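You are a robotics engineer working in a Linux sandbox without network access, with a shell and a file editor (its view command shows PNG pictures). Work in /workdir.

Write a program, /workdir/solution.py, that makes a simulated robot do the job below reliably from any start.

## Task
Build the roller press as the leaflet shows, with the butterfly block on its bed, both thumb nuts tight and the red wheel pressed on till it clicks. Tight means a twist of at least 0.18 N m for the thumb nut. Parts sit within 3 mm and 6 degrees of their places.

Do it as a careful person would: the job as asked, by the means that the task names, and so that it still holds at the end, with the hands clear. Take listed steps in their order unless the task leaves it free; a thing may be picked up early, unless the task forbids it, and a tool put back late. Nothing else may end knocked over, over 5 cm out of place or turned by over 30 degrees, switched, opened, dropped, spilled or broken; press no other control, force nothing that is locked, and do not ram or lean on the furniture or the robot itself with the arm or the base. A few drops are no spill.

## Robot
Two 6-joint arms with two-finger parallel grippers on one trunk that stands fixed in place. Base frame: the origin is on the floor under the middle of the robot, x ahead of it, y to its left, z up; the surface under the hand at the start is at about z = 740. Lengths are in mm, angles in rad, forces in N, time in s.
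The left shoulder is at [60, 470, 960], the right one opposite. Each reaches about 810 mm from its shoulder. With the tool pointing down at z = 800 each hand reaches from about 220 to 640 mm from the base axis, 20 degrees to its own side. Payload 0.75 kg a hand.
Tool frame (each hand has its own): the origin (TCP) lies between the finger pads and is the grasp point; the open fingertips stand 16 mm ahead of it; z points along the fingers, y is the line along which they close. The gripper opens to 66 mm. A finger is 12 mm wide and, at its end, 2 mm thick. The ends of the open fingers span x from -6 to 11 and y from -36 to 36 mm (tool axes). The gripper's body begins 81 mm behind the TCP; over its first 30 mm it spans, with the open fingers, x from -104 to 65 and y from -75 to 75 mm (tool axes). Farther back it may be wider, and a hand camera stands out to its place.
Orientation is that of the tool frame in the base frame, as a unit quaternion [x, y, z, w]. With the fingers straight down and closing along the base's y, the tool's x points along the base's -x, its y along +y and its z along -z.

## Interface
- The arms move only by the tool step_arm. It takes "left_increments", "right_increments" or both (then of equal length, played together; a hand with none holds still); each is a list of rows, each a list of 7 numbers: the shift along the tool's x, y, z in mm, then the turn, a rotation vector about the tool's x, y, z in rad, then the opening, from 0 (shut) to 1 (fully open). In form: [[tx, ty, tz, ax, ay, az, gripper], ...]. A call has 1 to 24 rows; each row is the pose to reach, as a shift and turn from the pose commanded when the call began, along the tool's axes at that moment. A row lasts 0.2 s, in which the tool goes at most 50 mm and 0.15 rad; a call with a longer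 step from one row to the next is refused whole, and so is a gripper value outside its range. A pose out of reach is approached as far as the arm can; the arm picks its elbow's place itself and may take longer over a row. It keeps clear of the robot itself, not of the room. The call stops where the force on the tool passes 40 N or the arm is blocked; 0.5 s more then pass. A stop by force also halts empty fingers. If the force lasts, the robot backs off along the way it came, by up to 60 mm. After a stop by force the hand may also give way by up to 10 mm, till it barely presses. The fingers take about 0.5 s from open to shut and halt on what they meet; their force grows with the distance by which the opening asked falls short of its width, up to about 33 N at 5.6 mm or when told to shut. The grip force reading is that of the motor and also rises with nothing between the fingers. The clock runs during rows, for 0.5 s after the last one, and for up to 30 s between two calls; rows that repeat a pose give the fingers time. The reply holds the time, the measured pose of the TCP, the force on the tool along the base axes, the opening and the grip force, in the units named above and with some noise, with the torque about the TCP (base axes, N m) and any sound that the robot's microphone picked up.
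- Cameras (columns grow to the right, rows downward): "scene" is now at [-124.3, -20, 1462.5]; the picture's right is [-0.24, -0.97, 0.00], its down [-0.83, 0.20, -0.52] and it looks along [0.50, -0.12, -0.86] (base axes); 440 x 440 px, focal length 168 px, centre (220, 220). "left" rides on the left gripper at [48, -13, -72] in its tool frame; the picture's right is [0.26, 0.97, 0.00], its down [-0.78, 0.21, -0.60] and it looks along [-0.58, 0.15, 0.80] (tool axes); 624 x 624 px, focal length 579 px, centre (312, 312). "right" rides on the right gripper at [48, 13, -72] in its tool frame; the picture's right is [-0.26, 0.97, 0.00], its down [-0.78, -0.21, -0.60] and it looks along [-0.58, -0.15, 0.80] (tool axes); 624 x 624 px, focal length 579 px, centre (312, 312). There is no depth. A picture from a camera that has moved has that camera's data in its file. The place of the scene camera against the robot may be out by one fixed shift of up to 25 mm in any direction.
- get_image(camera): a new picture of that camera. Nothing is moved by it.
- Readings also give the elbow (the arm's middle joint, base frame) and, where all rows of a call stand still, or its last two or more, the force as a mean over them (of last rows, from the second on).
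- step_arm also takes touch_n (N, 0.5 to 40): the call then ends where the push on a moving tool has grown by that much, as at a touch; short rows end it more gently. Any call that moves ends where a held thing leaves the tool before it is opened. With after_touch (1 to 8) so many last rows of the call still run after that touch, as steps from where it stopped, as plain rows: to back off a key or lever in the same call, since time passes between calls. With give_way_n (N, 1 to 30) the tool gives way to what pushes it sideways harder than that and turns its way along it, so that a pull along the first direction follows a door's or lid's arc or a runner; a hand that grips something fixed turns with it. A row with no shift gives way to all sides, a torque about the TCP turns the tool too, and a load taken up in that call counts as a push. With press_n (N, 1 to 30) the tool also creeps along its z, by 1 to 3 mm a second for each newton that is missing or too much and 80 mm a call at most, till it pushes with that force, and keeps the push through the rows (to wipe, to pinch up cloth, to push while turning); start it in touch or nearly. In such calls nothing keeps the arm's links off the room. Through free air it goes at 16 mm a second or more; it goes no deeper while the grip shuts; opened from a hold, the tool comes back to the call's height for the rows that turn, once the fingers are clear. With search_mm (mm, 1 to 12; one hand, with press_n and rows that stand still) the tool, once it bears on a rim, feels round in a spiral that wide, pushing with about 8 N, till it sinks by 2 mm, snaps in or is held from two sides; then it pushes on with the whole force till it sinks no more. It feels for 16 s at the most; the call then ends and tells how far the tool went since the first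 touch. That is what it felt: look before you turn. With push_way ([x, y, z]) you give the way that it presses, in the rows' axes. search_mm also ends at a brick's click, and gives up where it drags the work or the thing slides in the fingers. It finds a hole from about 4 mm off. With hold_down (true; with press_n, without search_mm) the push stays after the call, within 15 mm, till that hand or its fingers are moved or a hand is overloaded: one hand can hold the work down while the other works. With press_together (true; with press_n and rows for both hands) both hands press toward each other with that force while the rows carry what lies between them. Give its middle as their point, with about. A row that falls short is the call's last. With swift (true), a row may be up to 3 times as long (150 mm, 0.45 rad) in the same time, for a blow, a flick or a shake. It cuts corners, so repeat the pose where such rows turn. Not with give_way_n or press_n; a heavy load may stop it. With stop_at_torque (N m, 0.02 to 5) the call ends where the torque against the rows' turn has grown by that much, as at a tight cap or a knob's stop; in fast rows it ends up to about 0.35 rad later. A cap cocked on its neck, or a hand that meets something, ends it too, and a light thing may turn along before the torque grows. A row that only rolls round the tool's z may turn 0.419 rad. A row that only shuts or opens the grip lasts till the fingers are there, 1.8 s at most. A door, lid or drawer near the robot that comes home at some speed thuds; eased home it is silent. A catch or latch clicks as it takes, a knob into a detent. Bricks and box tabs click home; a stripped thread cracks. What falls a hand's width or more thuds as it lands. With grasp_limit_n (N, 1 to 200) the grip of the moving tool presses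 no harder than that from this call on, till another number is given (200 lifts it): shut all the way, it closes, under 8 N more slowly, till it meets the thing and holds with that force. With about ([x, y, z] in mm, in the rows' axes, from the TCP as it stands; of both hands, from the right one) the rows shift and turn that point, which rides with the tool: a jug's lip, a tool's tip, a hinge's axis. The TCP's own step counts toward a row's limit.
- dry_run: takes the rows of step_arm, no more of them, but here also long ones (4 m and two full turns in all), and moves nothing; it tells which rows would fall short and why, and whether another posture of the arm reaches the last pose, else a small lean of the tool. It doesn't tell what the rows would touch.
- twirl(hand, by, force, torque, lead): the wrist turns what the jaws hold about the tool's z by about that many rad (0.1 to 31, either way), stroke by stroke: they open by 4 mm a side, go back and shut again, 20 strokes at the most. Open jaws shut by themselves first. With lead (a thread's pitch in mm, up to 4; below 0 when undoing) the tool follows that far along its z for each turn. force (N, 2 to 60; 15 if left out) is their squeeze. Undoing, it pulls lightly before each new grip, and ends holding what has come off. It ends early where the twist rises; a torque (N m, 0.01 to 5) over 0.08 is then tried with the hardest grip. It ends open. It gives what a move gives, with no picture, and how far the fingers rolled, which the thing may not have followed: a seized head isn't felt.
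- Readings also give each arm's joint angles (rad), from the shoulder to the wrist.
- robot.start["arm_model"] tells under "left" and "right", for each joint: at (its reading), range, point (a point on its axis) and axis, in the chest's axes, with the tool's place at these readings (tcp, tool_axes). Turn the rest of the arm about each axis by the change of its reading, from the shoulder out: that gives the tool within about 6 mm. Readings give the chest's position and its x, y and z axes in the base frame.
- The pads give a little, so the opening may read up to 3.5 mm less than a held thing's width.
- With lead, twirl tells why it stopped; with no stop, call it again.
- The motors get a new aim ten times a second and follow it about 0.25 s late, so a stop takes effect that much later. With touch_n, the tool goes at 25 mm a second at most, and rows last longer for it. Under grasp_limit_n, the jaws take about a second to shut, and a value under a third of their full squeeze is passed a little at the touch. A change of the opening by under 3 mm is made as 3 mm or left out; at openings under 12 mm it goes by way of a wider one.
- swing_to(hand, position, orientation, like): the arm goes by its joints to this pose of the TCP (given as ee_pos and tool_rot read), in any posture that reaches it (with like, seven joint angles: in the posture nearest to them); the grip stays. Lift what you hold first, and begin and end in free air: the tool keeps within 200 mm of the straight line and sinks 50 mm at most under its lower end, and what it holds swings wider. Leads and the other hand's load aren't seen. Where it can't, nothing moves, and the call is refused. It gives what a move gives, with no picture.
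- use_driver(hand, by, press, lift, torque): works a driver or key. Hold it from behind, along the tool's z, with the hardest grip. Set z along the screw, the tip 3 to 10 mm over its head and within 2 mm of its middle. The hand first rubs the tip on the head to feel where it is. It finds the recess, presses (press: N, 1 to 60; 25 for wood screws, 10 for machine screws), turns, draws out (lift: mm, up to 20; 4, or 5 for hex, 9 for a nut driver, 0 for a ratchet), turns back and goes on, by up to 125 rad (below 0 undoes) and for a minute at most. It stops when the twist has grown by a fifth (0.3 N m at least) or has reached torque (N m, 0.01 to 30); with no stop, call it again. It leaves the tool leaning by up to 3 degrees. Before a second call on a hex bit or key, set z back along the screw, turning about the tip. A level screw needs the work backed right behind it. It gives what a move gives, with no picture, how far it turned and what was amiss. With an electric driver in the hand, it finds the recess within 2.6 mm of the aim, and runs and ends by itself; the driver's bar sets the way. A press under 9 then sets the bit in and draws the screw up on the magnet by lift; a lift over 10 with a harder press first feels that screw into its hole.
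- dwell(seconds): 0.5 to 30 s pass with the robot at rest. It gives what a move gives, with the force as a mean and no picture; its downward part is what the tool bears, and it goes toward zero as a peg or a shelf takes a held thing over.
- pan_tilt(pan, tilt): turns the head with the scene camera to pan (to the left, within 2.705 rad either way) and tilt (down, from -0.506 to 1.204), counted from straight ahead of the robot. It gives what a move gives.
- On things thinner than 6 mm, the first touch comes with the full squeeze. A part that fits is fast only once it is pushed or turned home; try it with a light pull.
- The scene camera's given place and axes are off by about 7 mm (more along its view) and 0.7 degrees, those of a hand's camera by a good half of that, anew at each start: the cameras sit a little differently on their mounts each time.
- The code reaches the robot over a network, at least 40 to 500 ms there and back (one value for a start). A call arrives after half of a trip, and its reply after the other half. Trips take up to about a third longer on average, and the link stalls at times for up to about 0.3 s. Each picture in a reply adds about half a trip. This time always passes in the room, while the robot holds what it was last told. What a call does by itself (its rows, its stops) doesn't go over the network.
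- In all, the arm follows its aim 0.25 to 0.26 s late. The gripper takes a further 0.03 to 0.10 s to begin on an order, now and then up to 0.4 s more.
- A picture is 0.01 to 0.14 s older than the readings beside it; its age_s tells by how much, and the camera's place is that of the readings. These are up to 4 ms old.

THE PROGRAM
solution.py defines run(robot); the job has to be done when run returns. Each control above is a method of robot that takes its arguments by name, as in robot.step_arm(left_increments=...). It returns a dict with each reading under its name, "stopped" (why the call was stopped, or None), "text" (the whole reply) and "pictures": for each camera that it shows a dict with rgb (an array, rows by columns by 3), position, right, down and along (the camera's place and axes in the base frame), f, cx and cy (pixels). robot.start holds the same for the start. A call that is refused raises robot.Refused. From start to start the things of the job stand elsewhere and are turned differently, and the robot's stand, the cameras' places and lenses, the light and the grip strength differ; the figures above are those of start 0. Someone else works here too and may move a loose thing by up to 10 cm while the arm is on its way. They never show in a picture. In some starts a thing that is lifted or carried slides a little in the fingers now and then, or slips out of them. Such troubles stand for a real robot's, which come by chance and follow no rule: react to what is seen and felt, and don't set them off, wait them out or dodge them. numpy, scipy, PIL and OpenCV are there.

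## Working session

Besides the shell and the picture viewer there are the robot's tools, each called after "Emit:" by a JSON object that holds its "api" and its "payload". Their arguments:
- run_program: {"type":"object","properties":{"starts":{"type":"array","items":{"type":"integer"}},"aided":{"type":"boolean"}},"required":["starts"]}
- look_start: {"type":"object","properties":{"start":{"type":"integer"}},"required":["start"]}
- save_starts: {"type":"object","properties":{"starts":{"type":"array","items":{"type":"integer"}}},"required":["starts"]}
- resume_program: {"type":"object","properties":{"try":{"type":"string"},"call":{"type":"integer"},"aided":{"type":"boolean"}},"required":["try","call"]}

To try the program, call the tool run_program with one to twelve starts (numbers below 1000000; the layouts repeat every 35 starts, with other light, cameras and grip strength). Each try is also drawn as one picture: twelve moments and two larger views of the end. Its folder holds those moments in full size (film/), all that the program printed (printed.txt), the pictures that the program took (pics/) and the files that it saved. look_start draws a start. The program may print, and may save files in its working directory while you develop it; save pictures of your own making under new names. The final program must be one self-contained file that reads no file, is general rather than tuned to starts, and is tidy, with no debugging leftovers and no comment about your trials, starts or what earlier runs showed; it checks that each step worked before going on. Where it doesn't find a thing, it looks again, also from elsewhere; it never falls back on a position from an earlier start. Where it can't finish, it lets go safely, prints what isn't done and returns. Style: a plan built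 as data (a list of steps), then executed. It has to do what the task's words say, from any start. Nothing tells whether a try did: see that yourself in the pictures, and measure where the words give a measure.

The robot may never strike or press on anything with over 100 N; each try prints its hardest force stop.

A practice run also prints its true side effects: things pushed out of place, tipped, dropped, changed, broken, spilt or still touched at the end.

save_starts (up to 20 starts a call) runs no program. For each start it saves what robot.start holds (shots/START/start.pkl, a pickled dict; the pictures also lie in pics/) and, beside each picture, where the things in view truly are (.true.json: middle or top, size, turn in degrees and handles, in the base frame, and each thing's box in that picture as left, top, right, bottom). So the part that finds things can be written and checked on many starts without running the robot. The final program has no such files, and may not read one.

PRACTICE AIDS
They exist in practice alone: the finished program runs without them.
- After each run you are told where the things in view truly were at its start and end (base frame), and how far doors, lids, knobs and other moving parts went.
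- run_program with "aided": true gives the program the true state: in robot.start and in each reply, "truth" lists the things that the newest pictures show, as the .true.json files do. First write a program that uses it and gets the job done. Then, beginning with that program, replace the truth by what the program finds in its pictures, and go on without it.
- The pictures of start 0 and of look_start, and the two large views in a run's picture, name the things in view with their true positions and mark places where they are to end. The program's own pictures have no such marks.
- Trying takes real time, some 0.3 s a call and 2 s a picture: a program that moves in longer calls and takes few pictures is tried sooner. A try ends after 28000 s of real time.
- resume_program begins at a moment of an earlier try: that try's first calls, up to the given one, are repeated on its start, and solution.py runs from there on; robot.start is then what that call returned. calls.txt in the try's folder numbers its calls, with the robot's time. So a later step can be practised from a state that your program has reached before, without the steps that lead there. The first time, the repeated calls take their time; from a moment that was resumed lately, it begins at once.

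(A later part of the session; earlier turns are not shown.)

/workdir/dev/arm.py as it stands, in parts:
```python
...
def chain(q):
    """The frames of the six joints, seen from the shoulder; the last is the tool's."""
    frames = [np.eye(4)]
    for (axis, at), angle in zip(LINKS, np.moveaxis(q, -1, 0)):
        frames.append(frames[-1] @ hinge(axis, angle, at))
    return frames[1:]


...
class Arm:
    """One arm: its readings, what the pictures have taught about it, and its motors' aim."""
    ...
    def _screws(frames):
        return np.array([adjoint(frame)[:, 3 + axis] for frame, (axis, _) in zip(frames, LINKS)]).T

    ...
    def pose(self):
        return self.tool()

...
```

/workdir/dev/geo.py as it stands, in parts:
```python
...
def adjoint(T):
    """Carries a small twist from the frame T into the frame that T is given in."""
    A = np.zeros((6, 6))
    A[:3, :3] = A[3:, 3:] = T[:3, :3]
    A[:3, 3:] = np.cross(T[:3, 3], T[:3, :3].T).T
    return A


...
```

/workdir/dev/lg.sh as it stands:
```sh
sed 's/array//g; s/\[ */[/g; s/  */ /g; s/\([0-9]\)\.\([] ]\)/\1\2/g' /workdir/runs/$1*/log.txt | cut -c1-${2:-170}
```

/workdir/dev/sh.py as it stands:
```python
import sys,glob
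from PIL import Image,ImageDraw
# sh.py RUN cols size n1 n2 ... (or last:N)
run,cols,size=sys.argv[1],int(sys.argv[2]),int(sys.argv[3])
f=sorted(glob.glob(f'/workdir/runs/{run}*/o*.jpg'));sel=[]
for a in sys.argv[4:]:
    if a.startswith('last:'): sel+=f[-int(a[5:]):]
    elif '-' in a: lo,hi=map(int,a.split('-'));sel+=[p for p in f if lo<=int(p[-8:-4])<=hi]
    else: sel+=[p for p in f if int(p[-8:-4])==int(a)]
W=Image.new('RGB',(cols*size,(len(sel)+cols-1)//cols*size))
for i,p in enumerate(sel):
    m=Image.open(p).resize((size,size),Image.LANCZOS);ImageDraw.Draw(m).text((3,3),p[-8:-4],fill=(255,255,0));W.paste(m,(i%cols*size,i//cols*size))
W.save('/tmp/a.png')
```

Emit:
{"api": "resume_program", "payload": {"try": "021_start1", "call": 439}}

```text
start 1: the program ran to its end; ended at 900 s after 60 calls; force stops 0; side effects: press rest1 is still touched; picture: runs/025_start1/film.png
truly, at the start (base frame, mm): press base middle [412.0, -84.0, 805.0], turned 110.0 degrees; slotted cheek middle [502.0, 270.0, 796.0], turned -90.0 degrees; brass bearing middle [281.0, 256.0, 756.0], turned -54.0 degrees; pressure block middle [435.0, -220.0, 753.0], turned -168.0 degrees; bed rest middle [527.0, 110.0, 777.0], turned -90.0 degrees; slotted cheek middle [502.0, 205.0, 796.0], turned -90.0 degrees; brass bearing middle [307.0, 314.0, 754.0], turned -137.0 degrees; pressure block middle [316.0, -364.0, 759.0], turned -62.0 degrees; bed rest middle [472.0, 110.0, 777.0], turned -90.0 degrees; drive roller middle [407.0, 202.0, 761.0], turned 180.0 degrees; top roller middle [347.0, 220.0, 761.0], turned -179.0 degrees; press bed middle [447.0, -295.0, 759.0], turned -90.0 degrees; butterfly printing block middle [709.0, -435.0, 747.0], turned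 161.0 degrees; press bridge middle [447.0, -382.0, 758.0], turned 0.0 degrees; thumb nut middle [311.0, -316.0, 753.0], turned -121.0 degrees; thumb nut middle [303.0, -443.0, 753.0], turned -87.0 degrees
truly, at the end (base frame, mm): press base middle [336.0, -69.0, 805.0], turned 87.0 degrees; slotted cheek middle [334.0, -115.0, 800.0], turned 87.0 degrees; bed rest middle [394.0, -84.0, 855.0], turned -86.0 degrees; slotted cheek middle [339.0, -22.0, 800.0], turned 87.0 degrees; brass bearing middle [334.0, -115.0, 786.0], turned -93.0 degrees; pressure block middle [316.0, -364.0, 759.0], turned -62.0 degrees; bed rest middle [289.0, -72.0, 793.0], turned 87.0 degrees; drive roller middle [337.0, -48.0, 790.0], turned -3.0 degrees; top roller middle [347.0, 220.0, 761.0], turned -180.0 degrees; press bed middle [447.0, -295.0, 759.0], turned -90.0 degrees; press bridge middle [447.0, -382.0, 758.0], turned 0.0 degrees; thumb nut middle [311.0, -316.0, 753.0], turned -121.0 degrees; thumb nut middle [303.0, -443.0, 753.0], turned -87.0 degrees; hand wheel middle [342.0, 96.0, 771.0], turned 177.0 degrees; fittings board middle [402.0, -380.0, 746.0], turned -90.0 degrees; roller board middle [402.0, 180.0, 747.0], turned -90.0 degrees
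```

```bash
cd /workdir; sh dev/lg.sh 025 400
```

```text
[444 750] watch left base q0.77 sh0.16 su3 | bed rest q0.50 sh0.48 su1 [0.7 -50.5 30.7 0 0.2 -0.7]
[445 750] watch right base q0.80 sh0.47 su7 | bed rest q0.64 sh0.72 su17 [0.9 -51.1 30.9 -0.8 0.1 -0.8]
[445 750] TRY (2, 0) 4 10
[447 753] at [2.5 -50.1 23.8 -0.2 -0.2 -0.3] [-4.6 7.6 -1.6]
[448 771] after [-3.4 -55.9 14.4 -1.7 2.5 -1.5] [6.3 -13.3 9.4] left joints allow a turn about the tool's z of: [5.411, -0.524]|the left tool went since the first touch: [1.5, 1.9, -5.9]
[449 772] regained [-3.1 -56.5 15.1 -1.8 2.5 -1.4] [-4.8 7 -1.7]
[450 772] watch left base q0.72 sh0.16 su3 | bed rest q0.26 sh0.67 su7 [-3.2 -56.8 15.3 -1.8 2.6 -1.4]
[451 772] watch right base q0.81 sh0.44 su1 | bed rest q0.24 sh0.70 su8 [-3.2 -56.8 15.3 -1.8 2.6 -1.4]
[451 772] base [338.1 -68.8 743.1 0 -0 87 ]
[453 775] watch left base q0.67 sh0.19 su2 | bed rest q0.27 sh0.72 su12 [-2.2 -57.4 35.2 -1.9 2.5 -1.2]
[454 775] watch right base q0.81 sh0.45 su1 | bed rest q0.23 sh0.76 su6 [-2.2 -57.4 35.2 -1.9 2.5 -1.2]
[454 775] TRY (0, 2) 4 10
[456 779] at [0.5 -48.3 17.8 -0.1 -0.1 0.3] [8.7 -14.8 -1.9]
[457 790] step_arm {'press_n': 10, 'search_mm': 4, 'push_way': [-0.31546394438210423, 0.01641255508982933, 0.9487956196306488]} the left tool went since the first touch: [-1.4, -4.2, -37.4]|stopped in row 1 (left hand): it sank and bears again, or is held from two sides; the commanded pose is now the measured one
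[457 790] after [-11 -51.5 -23.6 -1.6 2.8 -0 ] [1.3 -1 1.6] left joints allow a turn about the tool's z of: [5.411, -0.524]|the left tool went since the first touch: [-1.4, -4.2, -37.4]|stopped in row 1 (left hand): it sank and bears again, or is held from two sides; the commanded pose is now the measured one
[458 791] regained [-11.8 -52.3 -23.7 -1.8 3 -0.1] [8.1 -12.6 1.2]
[459 791] watch left base q0.66 sh0.09 su4 | bed rest q0.22 sh0.48 su7 [-11.8 -52 -23.3 -1.7 3.1 0 ]
[460 791] watch right base q0.83 sh0.36 su1 | bed rest q0.28 sh0.52 su6 [-11.9 -52.1 -23.4 -1.7 3.1 -0 ]
[460 791] base [338.1 -68.9 743.1 0 -0 87 ]
[462 795] watch left base q0.71 sh0.23 su1 | bed rest q0.28 sh0.63 su10 [-12.9 -52.8 37.7 -1.9 3.5 0.1]
[463 795] watch right base q0.81 sh0.45 su0 | bed rest q0.08 sh0.74 su2 [-12.9 -52.8 37.7 -1.9 3.5 0.1]
[463 795] TRY (-2, -2) 4 10
[465 799] at [-2.4 -52.4 20.2 -0.2 0.2 0.3] [8.7 -13 -1.7]
[466 805] step_arm {'press_n': 10, 'search_mm': 4, 'push_way': [-0.3200740553465954, 0.01781251011029457, 0.9472250596228723]} the left tool went since the first touch: [-0.4, -1.9, -10.4]|stopped in row 1 (left hand): it sank and bears again, or is held from two sides; the commanded pose is now the measured one
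[466 805] after [-11.2 -57.2 -23.8 -1.5 2 0.2] [-0.4 1 1.4] left joints allow a turn about the tool's z of: [5.411, -0.524]|the left tool went since the first touch: [-0.4, -1.9, -10.4]|stopped in row 1 (left hand): it sank and bears again, or is held from two sides; the commanded pose is now the measured one
[467 806] regained [-12.2 -58.1 -23.5 -1.7 2.3 0.3] [8.1 -13.5 0.8]
[468 806] watch left base q0.49 sh0.10 su3 | bed rest q0.24 sh0.45 su4 [-12.5 -58.1 -23.5 -1.6 2.3 0.2]
[469 806] watch right base q0.74 sh0.38 su1 | bed rest q0.28 sh0.47 su16 [-12.5 -58.1 -23.5 -1.6 2.4 0.2]
[469 806] base [338 -68.8 743.1 0 -0 87 ]
[471 810] watch left base q0.62 sh0.22 su1 | bed rest q0.27 sh0.46 su5 [-13.1 -58.7 39.3 -1.6 2.7 0.2]
[472 810] watch right base q0.83 sh0.44 su0 | bed rest q0.12 sh0.64 su2 [-13.1 -58.7 39.3 -1.6 2.7 0.2]
[472 810] TRY (3, -2) 6 10
[474 814] at [1.1 -53.4 28.5 -0.6 0.5 -0.3] [-5.6 8.9 -0.9]
[475 835] after [-6.1 -52 -24.4 -2.3 3.2 1 ] [9.5 -11.8 8.8] left joints allow a turn about the tool's z of: [5.411, -0.524]|the left tool went since the first touch: [-6.0, 0.5, -0.4]
[476 836] regained [-6.3 -52.1 -21.9 -2.3 3.1 0.8] [-5.4 9.1 -0.4]
[477 836] watch left base q0.56 sh0.10 su2 | bed rest q0.22 sh0.44 su2 [-6.3 -52.2 -21.8 -2.3 3.2 0.7]
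[478 836] watch right base q0.82 sh0.37 su0 | bed rest q0.21 sh0.41 su2 [-6.3 -52.2 -21.8 -2.3 3.2 0.7]
[478 836] base [338 -68.9 743.1 0 -0 87.1]
[480 840] watch left base q0.58 sh0.22 su4 | bed rest q0.22 sh0.69 su3 [-6.2 -52.7 32.6 -2.1 3.2 0.7]
[481 840] watch right base q0.82 sh0.45 su0 | bed rest q0.10 sh0.76 su14 [-6.2 -52.7 32.6 -2.1 3.2 0.7]
[481 840] TRY (0, -3) 6 6
[483 844] at [-2.8 -55.1 28 -0.4 0.6 0.1] [3 -5.8 1.2]
[484 865] after [-3 -51 -24.2 -1.3 2.3 0.5] [-6.2 8 8.2] left joints allow a turn about the tool's z of: [5.411, -0.524]|the left tool went since the first touch: [-6.4, 3.8, -0.1]
[485 866] regained [-4.9 -52.1 -18.9 -1.4 2.5 0.3] [-6.3 10.5 0.3]
[486 866] watch left base q0.56 sh0.10 su4 | bed rest q0.20 sh0.60 su7 [-5.2 -52.4 -18.4 -1.4 2.6 0.3]
[487 866] watch right base q0.82 sh0.37 su1 | bed rest q0.23 sh0.37 su4 [-5.2 -52.4 -18.4 -1.4 2.6 0.3]
[487 866] base [337.8 -68.9 743 0 -0 87.1]
[489 870] watch left base q0.63 sh0.20 su1 | bed rest q0.21 sh0.61 su5 [-5.3 -52.5 34.6 -1.3 2.5 0.3]
[490 870] watch right base q0.83 sh0.45 su1 | bed rest q0.11 sh0.75 su9 [-5.4 -52.5 34.6 -1.3 2.5 0.2]
[490 870] TRY (-2, 1.5) 3 6
[492 873] at [-3.3 -49.7 26 -0.1 0.3 -0.1] [-5 7 -1]
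[493 894] after [-11.1 -57 -24.1 -1.1 2.2 0.4] [6.3 -9.3 9.5] left joints allow a turn about the tool's z of: [5.411, -0.524]|the left tool went since the first touch: [2.8, -2.6, -0.2]
[494 895] regained [-14.1 -58.9 -15.7 -1.4 2.6 0.3] [-7.7 11.2 0.9]
[495 895] watch left base q0.57 sh0.11 su2 | bed rest q0.17 sh0.39 su2 [-14 -58.8 -15.8 -1.3 2.6 0.6]
[496 895] watch right base q0.72 sh0.40 su2 | bed rest q0.27 sh0.50 su11 [-14.1 -58.9 -15.8 -1.3 2.6 0.5]
[496 895] base [337.9 -68.9 743 0 -0 86.9]
[498 899] watch left base q0.54 sh0.23 su0 | bed rest q0.23 sh0.68 su2 [-15.4 -61.3 41 -1.7 2.8 0.4]
[499 899] watch right base q0.83 sh0.46 su0 | bed rest q0.14 sh0.56 su3 [-15.4 -61.3 41 -1.7 2.8 0.4]
```

```bash
cd /workdir; python3 dev/sh.py 025 3 520 444 445 450 451 454 460
```

```text
(no output)
```

View /tmp/a.png

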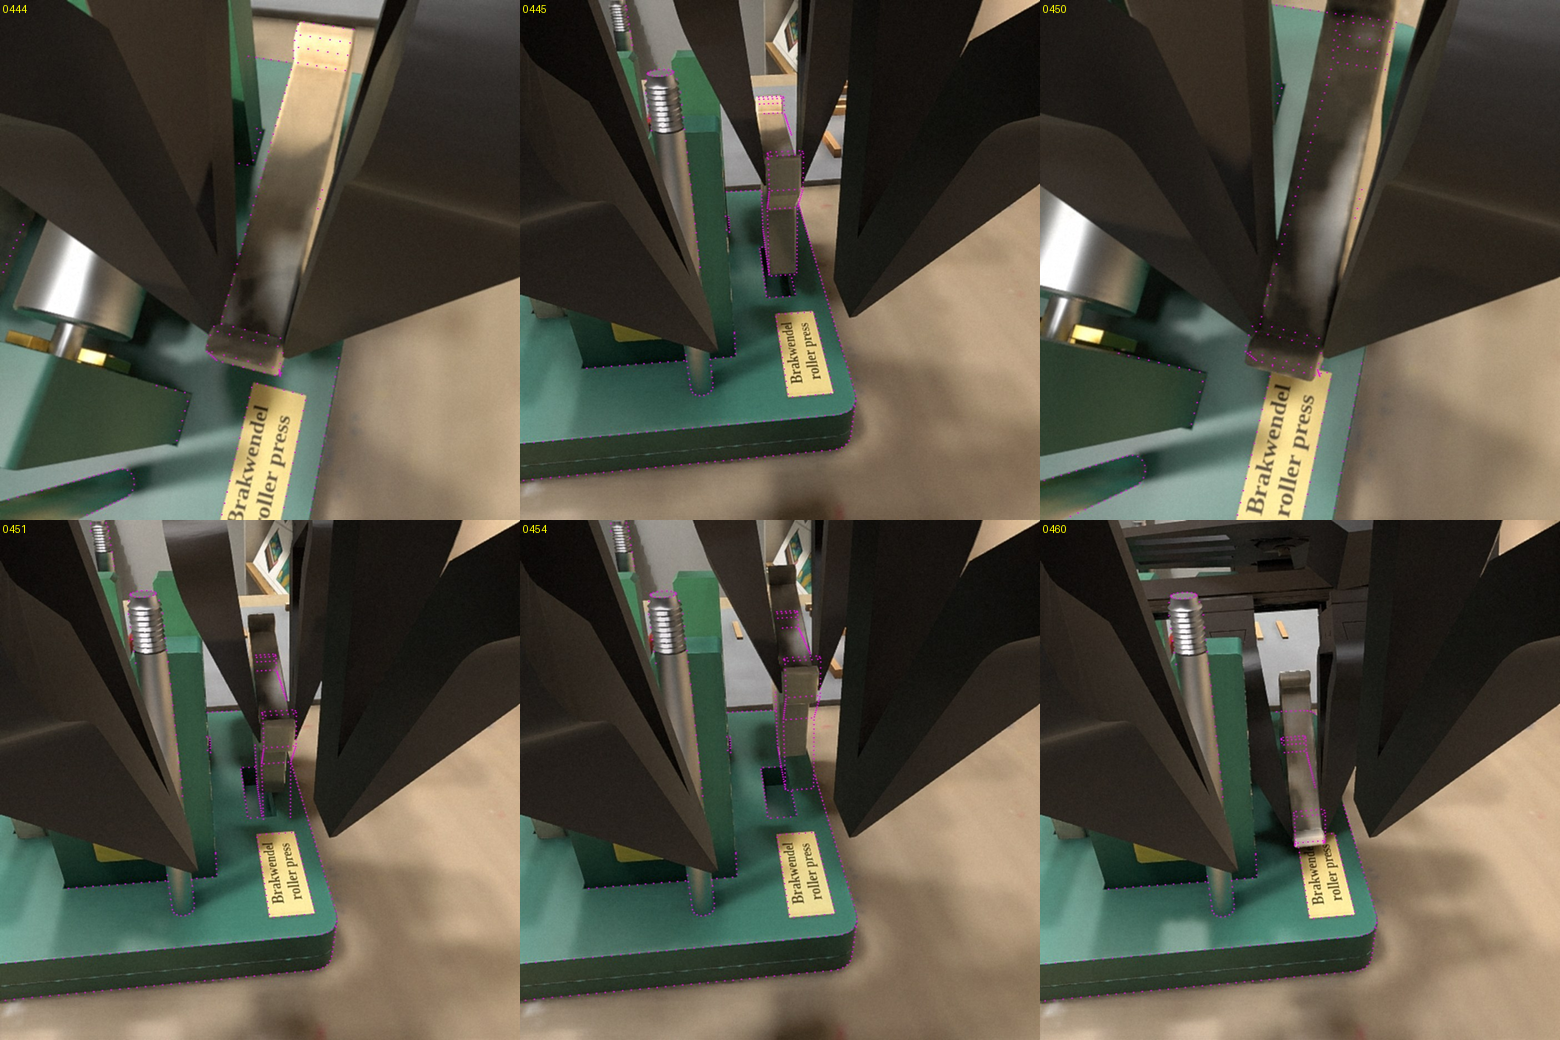

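```bash
cd /workdir
cat dev/sheet.py; ls runs/007_start1/pics/*.png | wc -l; python3 dev/sheet.py /tmp/a.png 6 260 $(ls runs/007_start1/pics/*.png | grep -v scene | head -30)
```

```text
import sys
from PIL import Image, ImageDraw
def sheet(files,out,cols=3,size=624,rot=True):
    rows=(len(files)+cols-1)//cols
    W=Image.new('RGB',(cols*size,rows*size))
    for i,f in enumerate(files):
        m=Image.open(f).convert('RGB')
        if rot and 'scene' not in f: m=m.rotate(180)
        m=m.resize((size,size),Image.LANCZOS)
        ImageDraw.Draw(m).text((4,4),f.split('/')[-1],fill=(255,255,0))
        W.paste(m,((i%cols)*size,(i//cols)*size))
    W.save(out)
if __name__=='__main__':
    sheet(sys.argv[4:],sys.argv[1],int(sys.argv[2]),int(sys.argv[3]))
37
```

View /tmp/a.png

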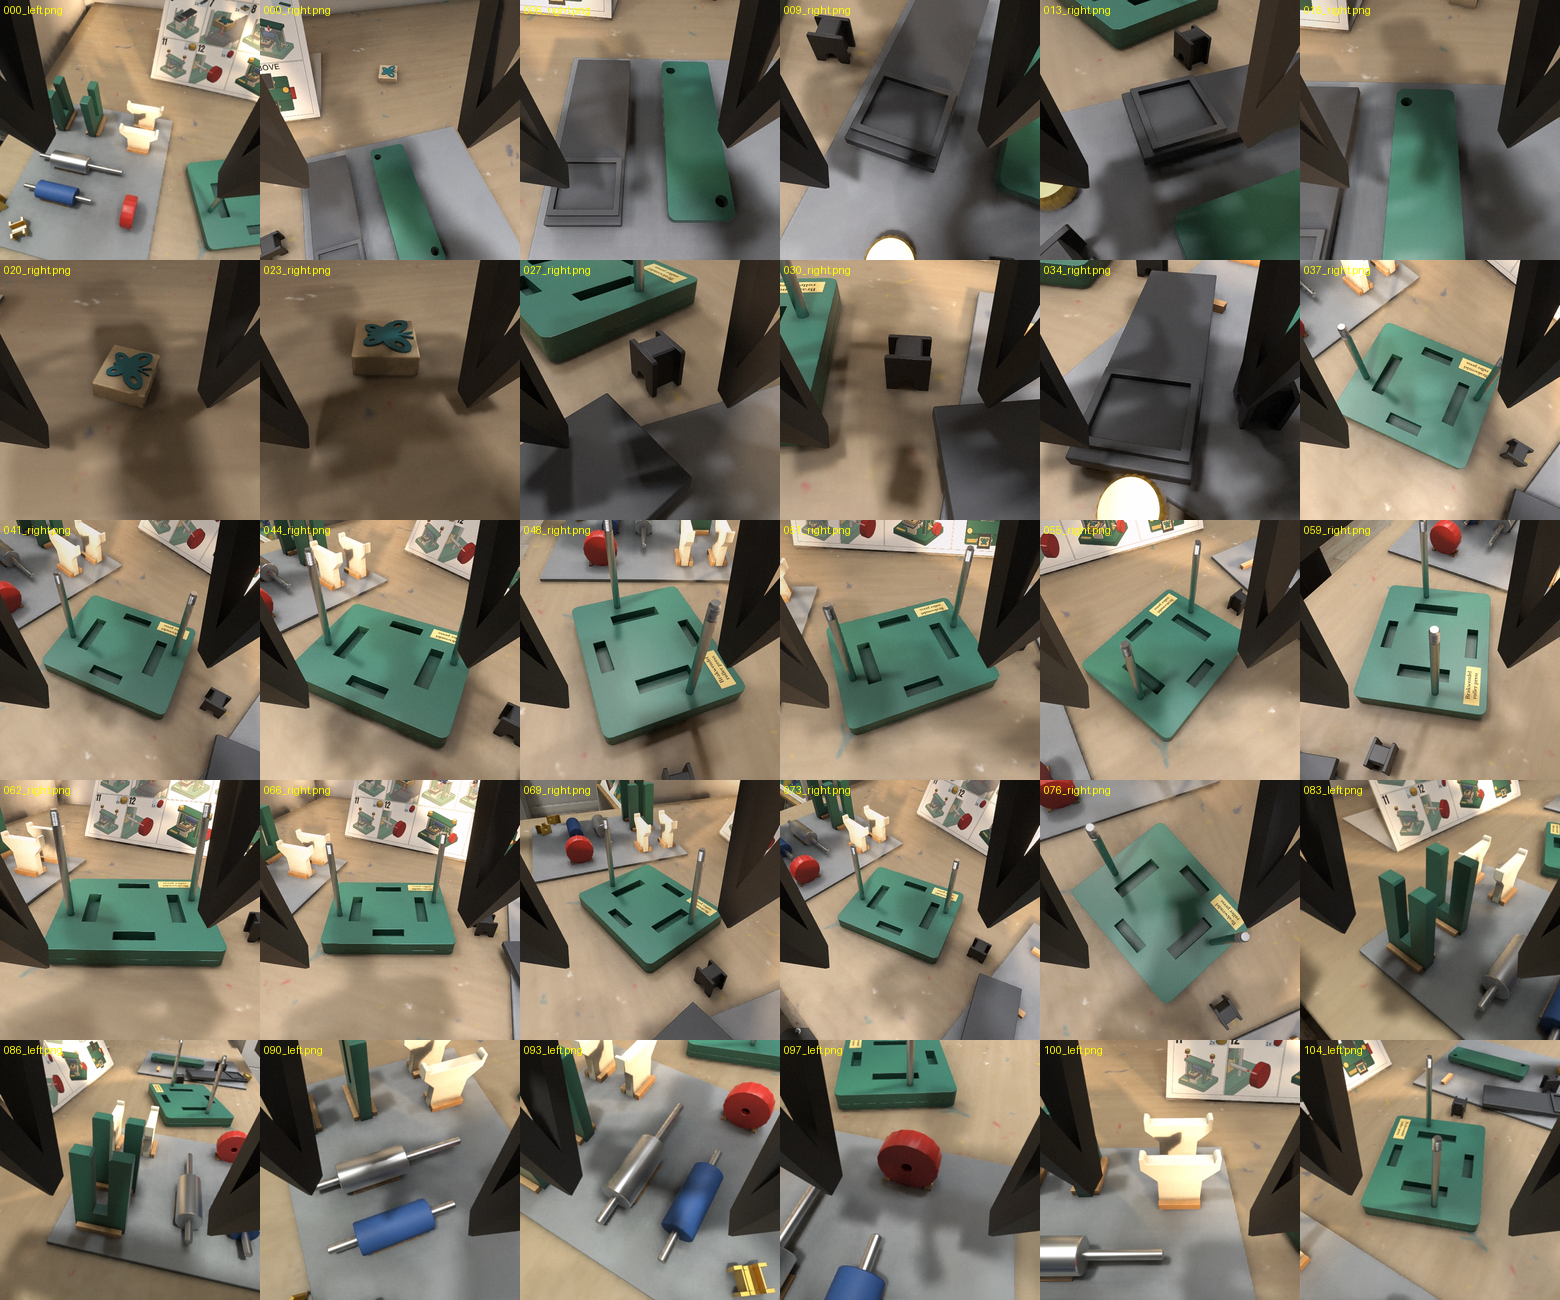

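```bash
cd /workdir; python3 - <<'E'
from PIL import Image
P='runs/007_start1/pics/'
C=[('097_left',(270,180,470,380)),('093_left',(424,60,624,260)),('090_left',(360,170,520,330)),('069_right',(70,130,230,290)),('100_left',(300,360,460,520)),('034_right',(100,470,300,624))]
W=Image.new('RGB',(1500,1000))
for i,(n,b) in enumerate(C):
    W.paste(Image.open(P+n+'.png').convert('RGB').rotate(180).crop(b).resize((500,500),Image.LANCZOS),(i%3*500,i//3*500))
W.save('/tmp/a.png')
E
```

```text
(no output)
```

View /tmp/a.png

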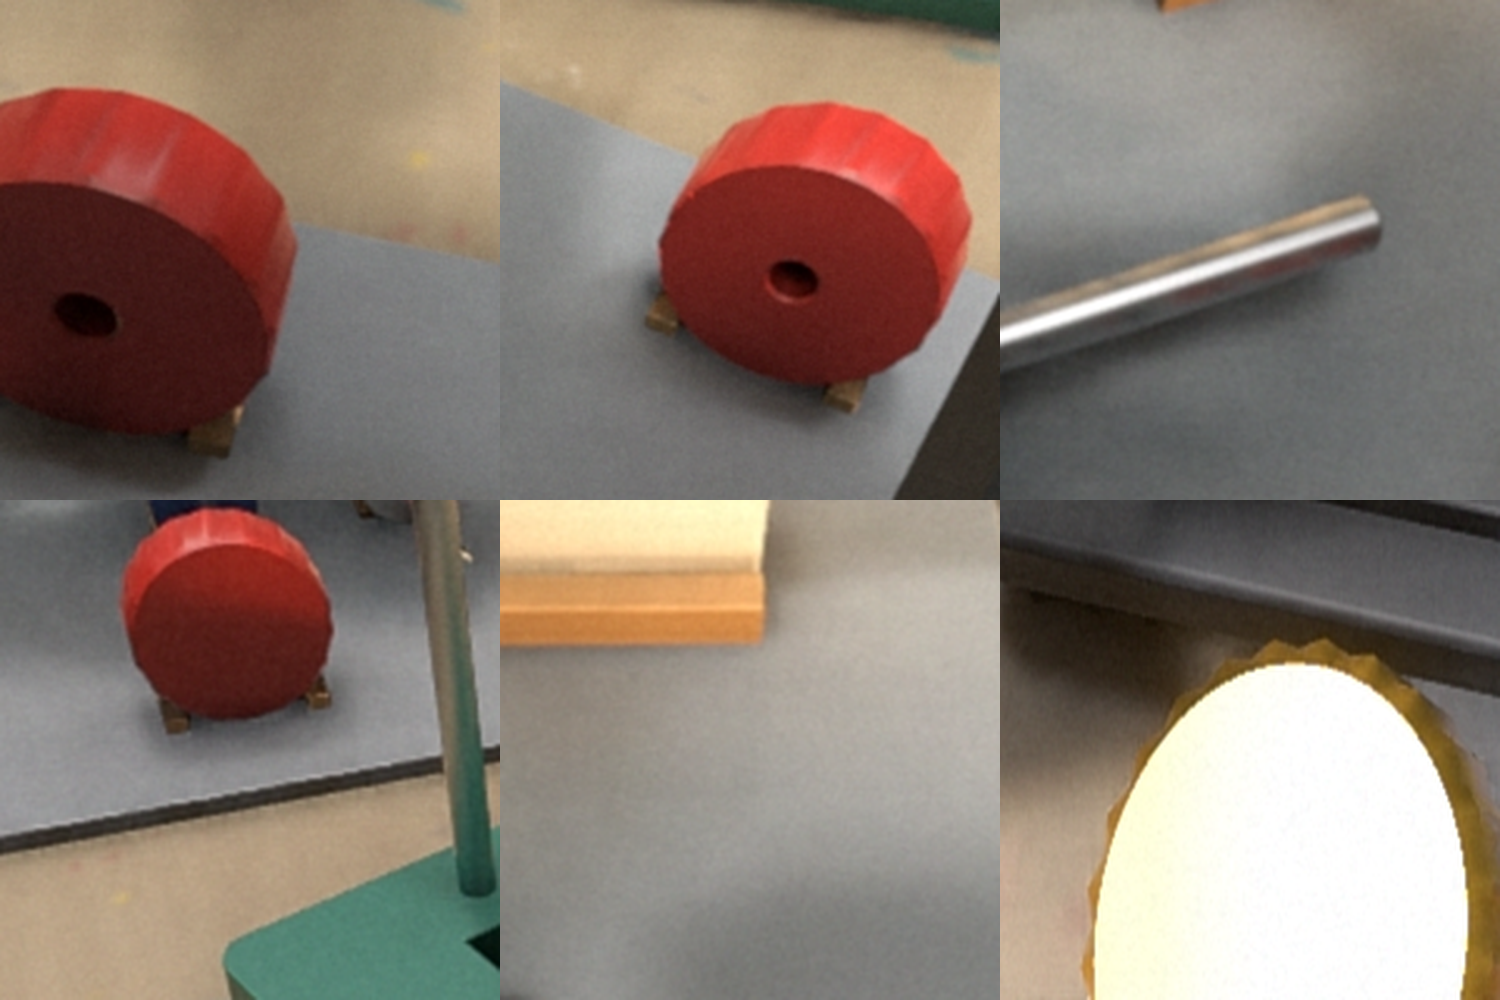

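```bash
cd /workdir/dev; ls ../runs/*/motors.txt; cat > /tmp/t.py <<'E'
from arm import *
import glob
np.set_printoptions(precision=2, suppress=True, linewidth=220)
D=np.vstack([np.loadtxt(f) for f in glob.glob('/workdir/runs/02[012]*/motors.txt')])
rows=[]
for side in (0,1):
    L=D[D[:,1]==side]
    def tau(r):
        q=r[2:8];f=chain(q);S=Arm._screws(f)
        Jw=adjoint(pose(-f[3][:3,3]))@S;Jt=adjoint(pose(-f[5][:3,3]))@S
        return np.r_[(Jw[:3].T@r[20:23])[:3]/1000,(Jt[3:].T@r[23:26])[3:]]
    for a,b in zip(L,L[1:]):
        if abs(b[2:8]-a[2:8]).max()<0.15 and b[4]>0.9 and a[4]>0.9: rows.append(np.r_[(b[8:14]-b[2:8])-(a[8:14]-a[2:8]),tau(b)-tau(a)])
R=np.array(rows);print(len(R))
for j in range(6):
    x,y=R[:,j],R[:,6+j];print(j,'sd e',(x.std()*1e3).round(1),'slope',(x@y/(x@x)).round(1),'inv slope',(y@y/(x@y)).round(1),'r',np.corrcoef(x,y)[0,1].round(2))
E
python3 - < /tmp/t.py
```

```text
../runs/021_start1/motors.txt
../runs/022_start1/motors.txt
../runs/025_start1/motors.txt
96
0 sd e 2.5 slope -23.7 inv slope -847.8 r -0.17
1 sd e 13.7 slope -119.8 inv slope -184.0 r -0.8
2 sd e 7.3 slope -103.3 inv slope -209.4 r -0.7
3 sd e 5.7 slope -1.9 inv slope -77.7 r -0.16
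4 sd e 5.6 slope -14.1 inv slope -85.2 r -0.39
5 sd e 6.8 slope -0.4 inv slope -94.4 r -0.07
```

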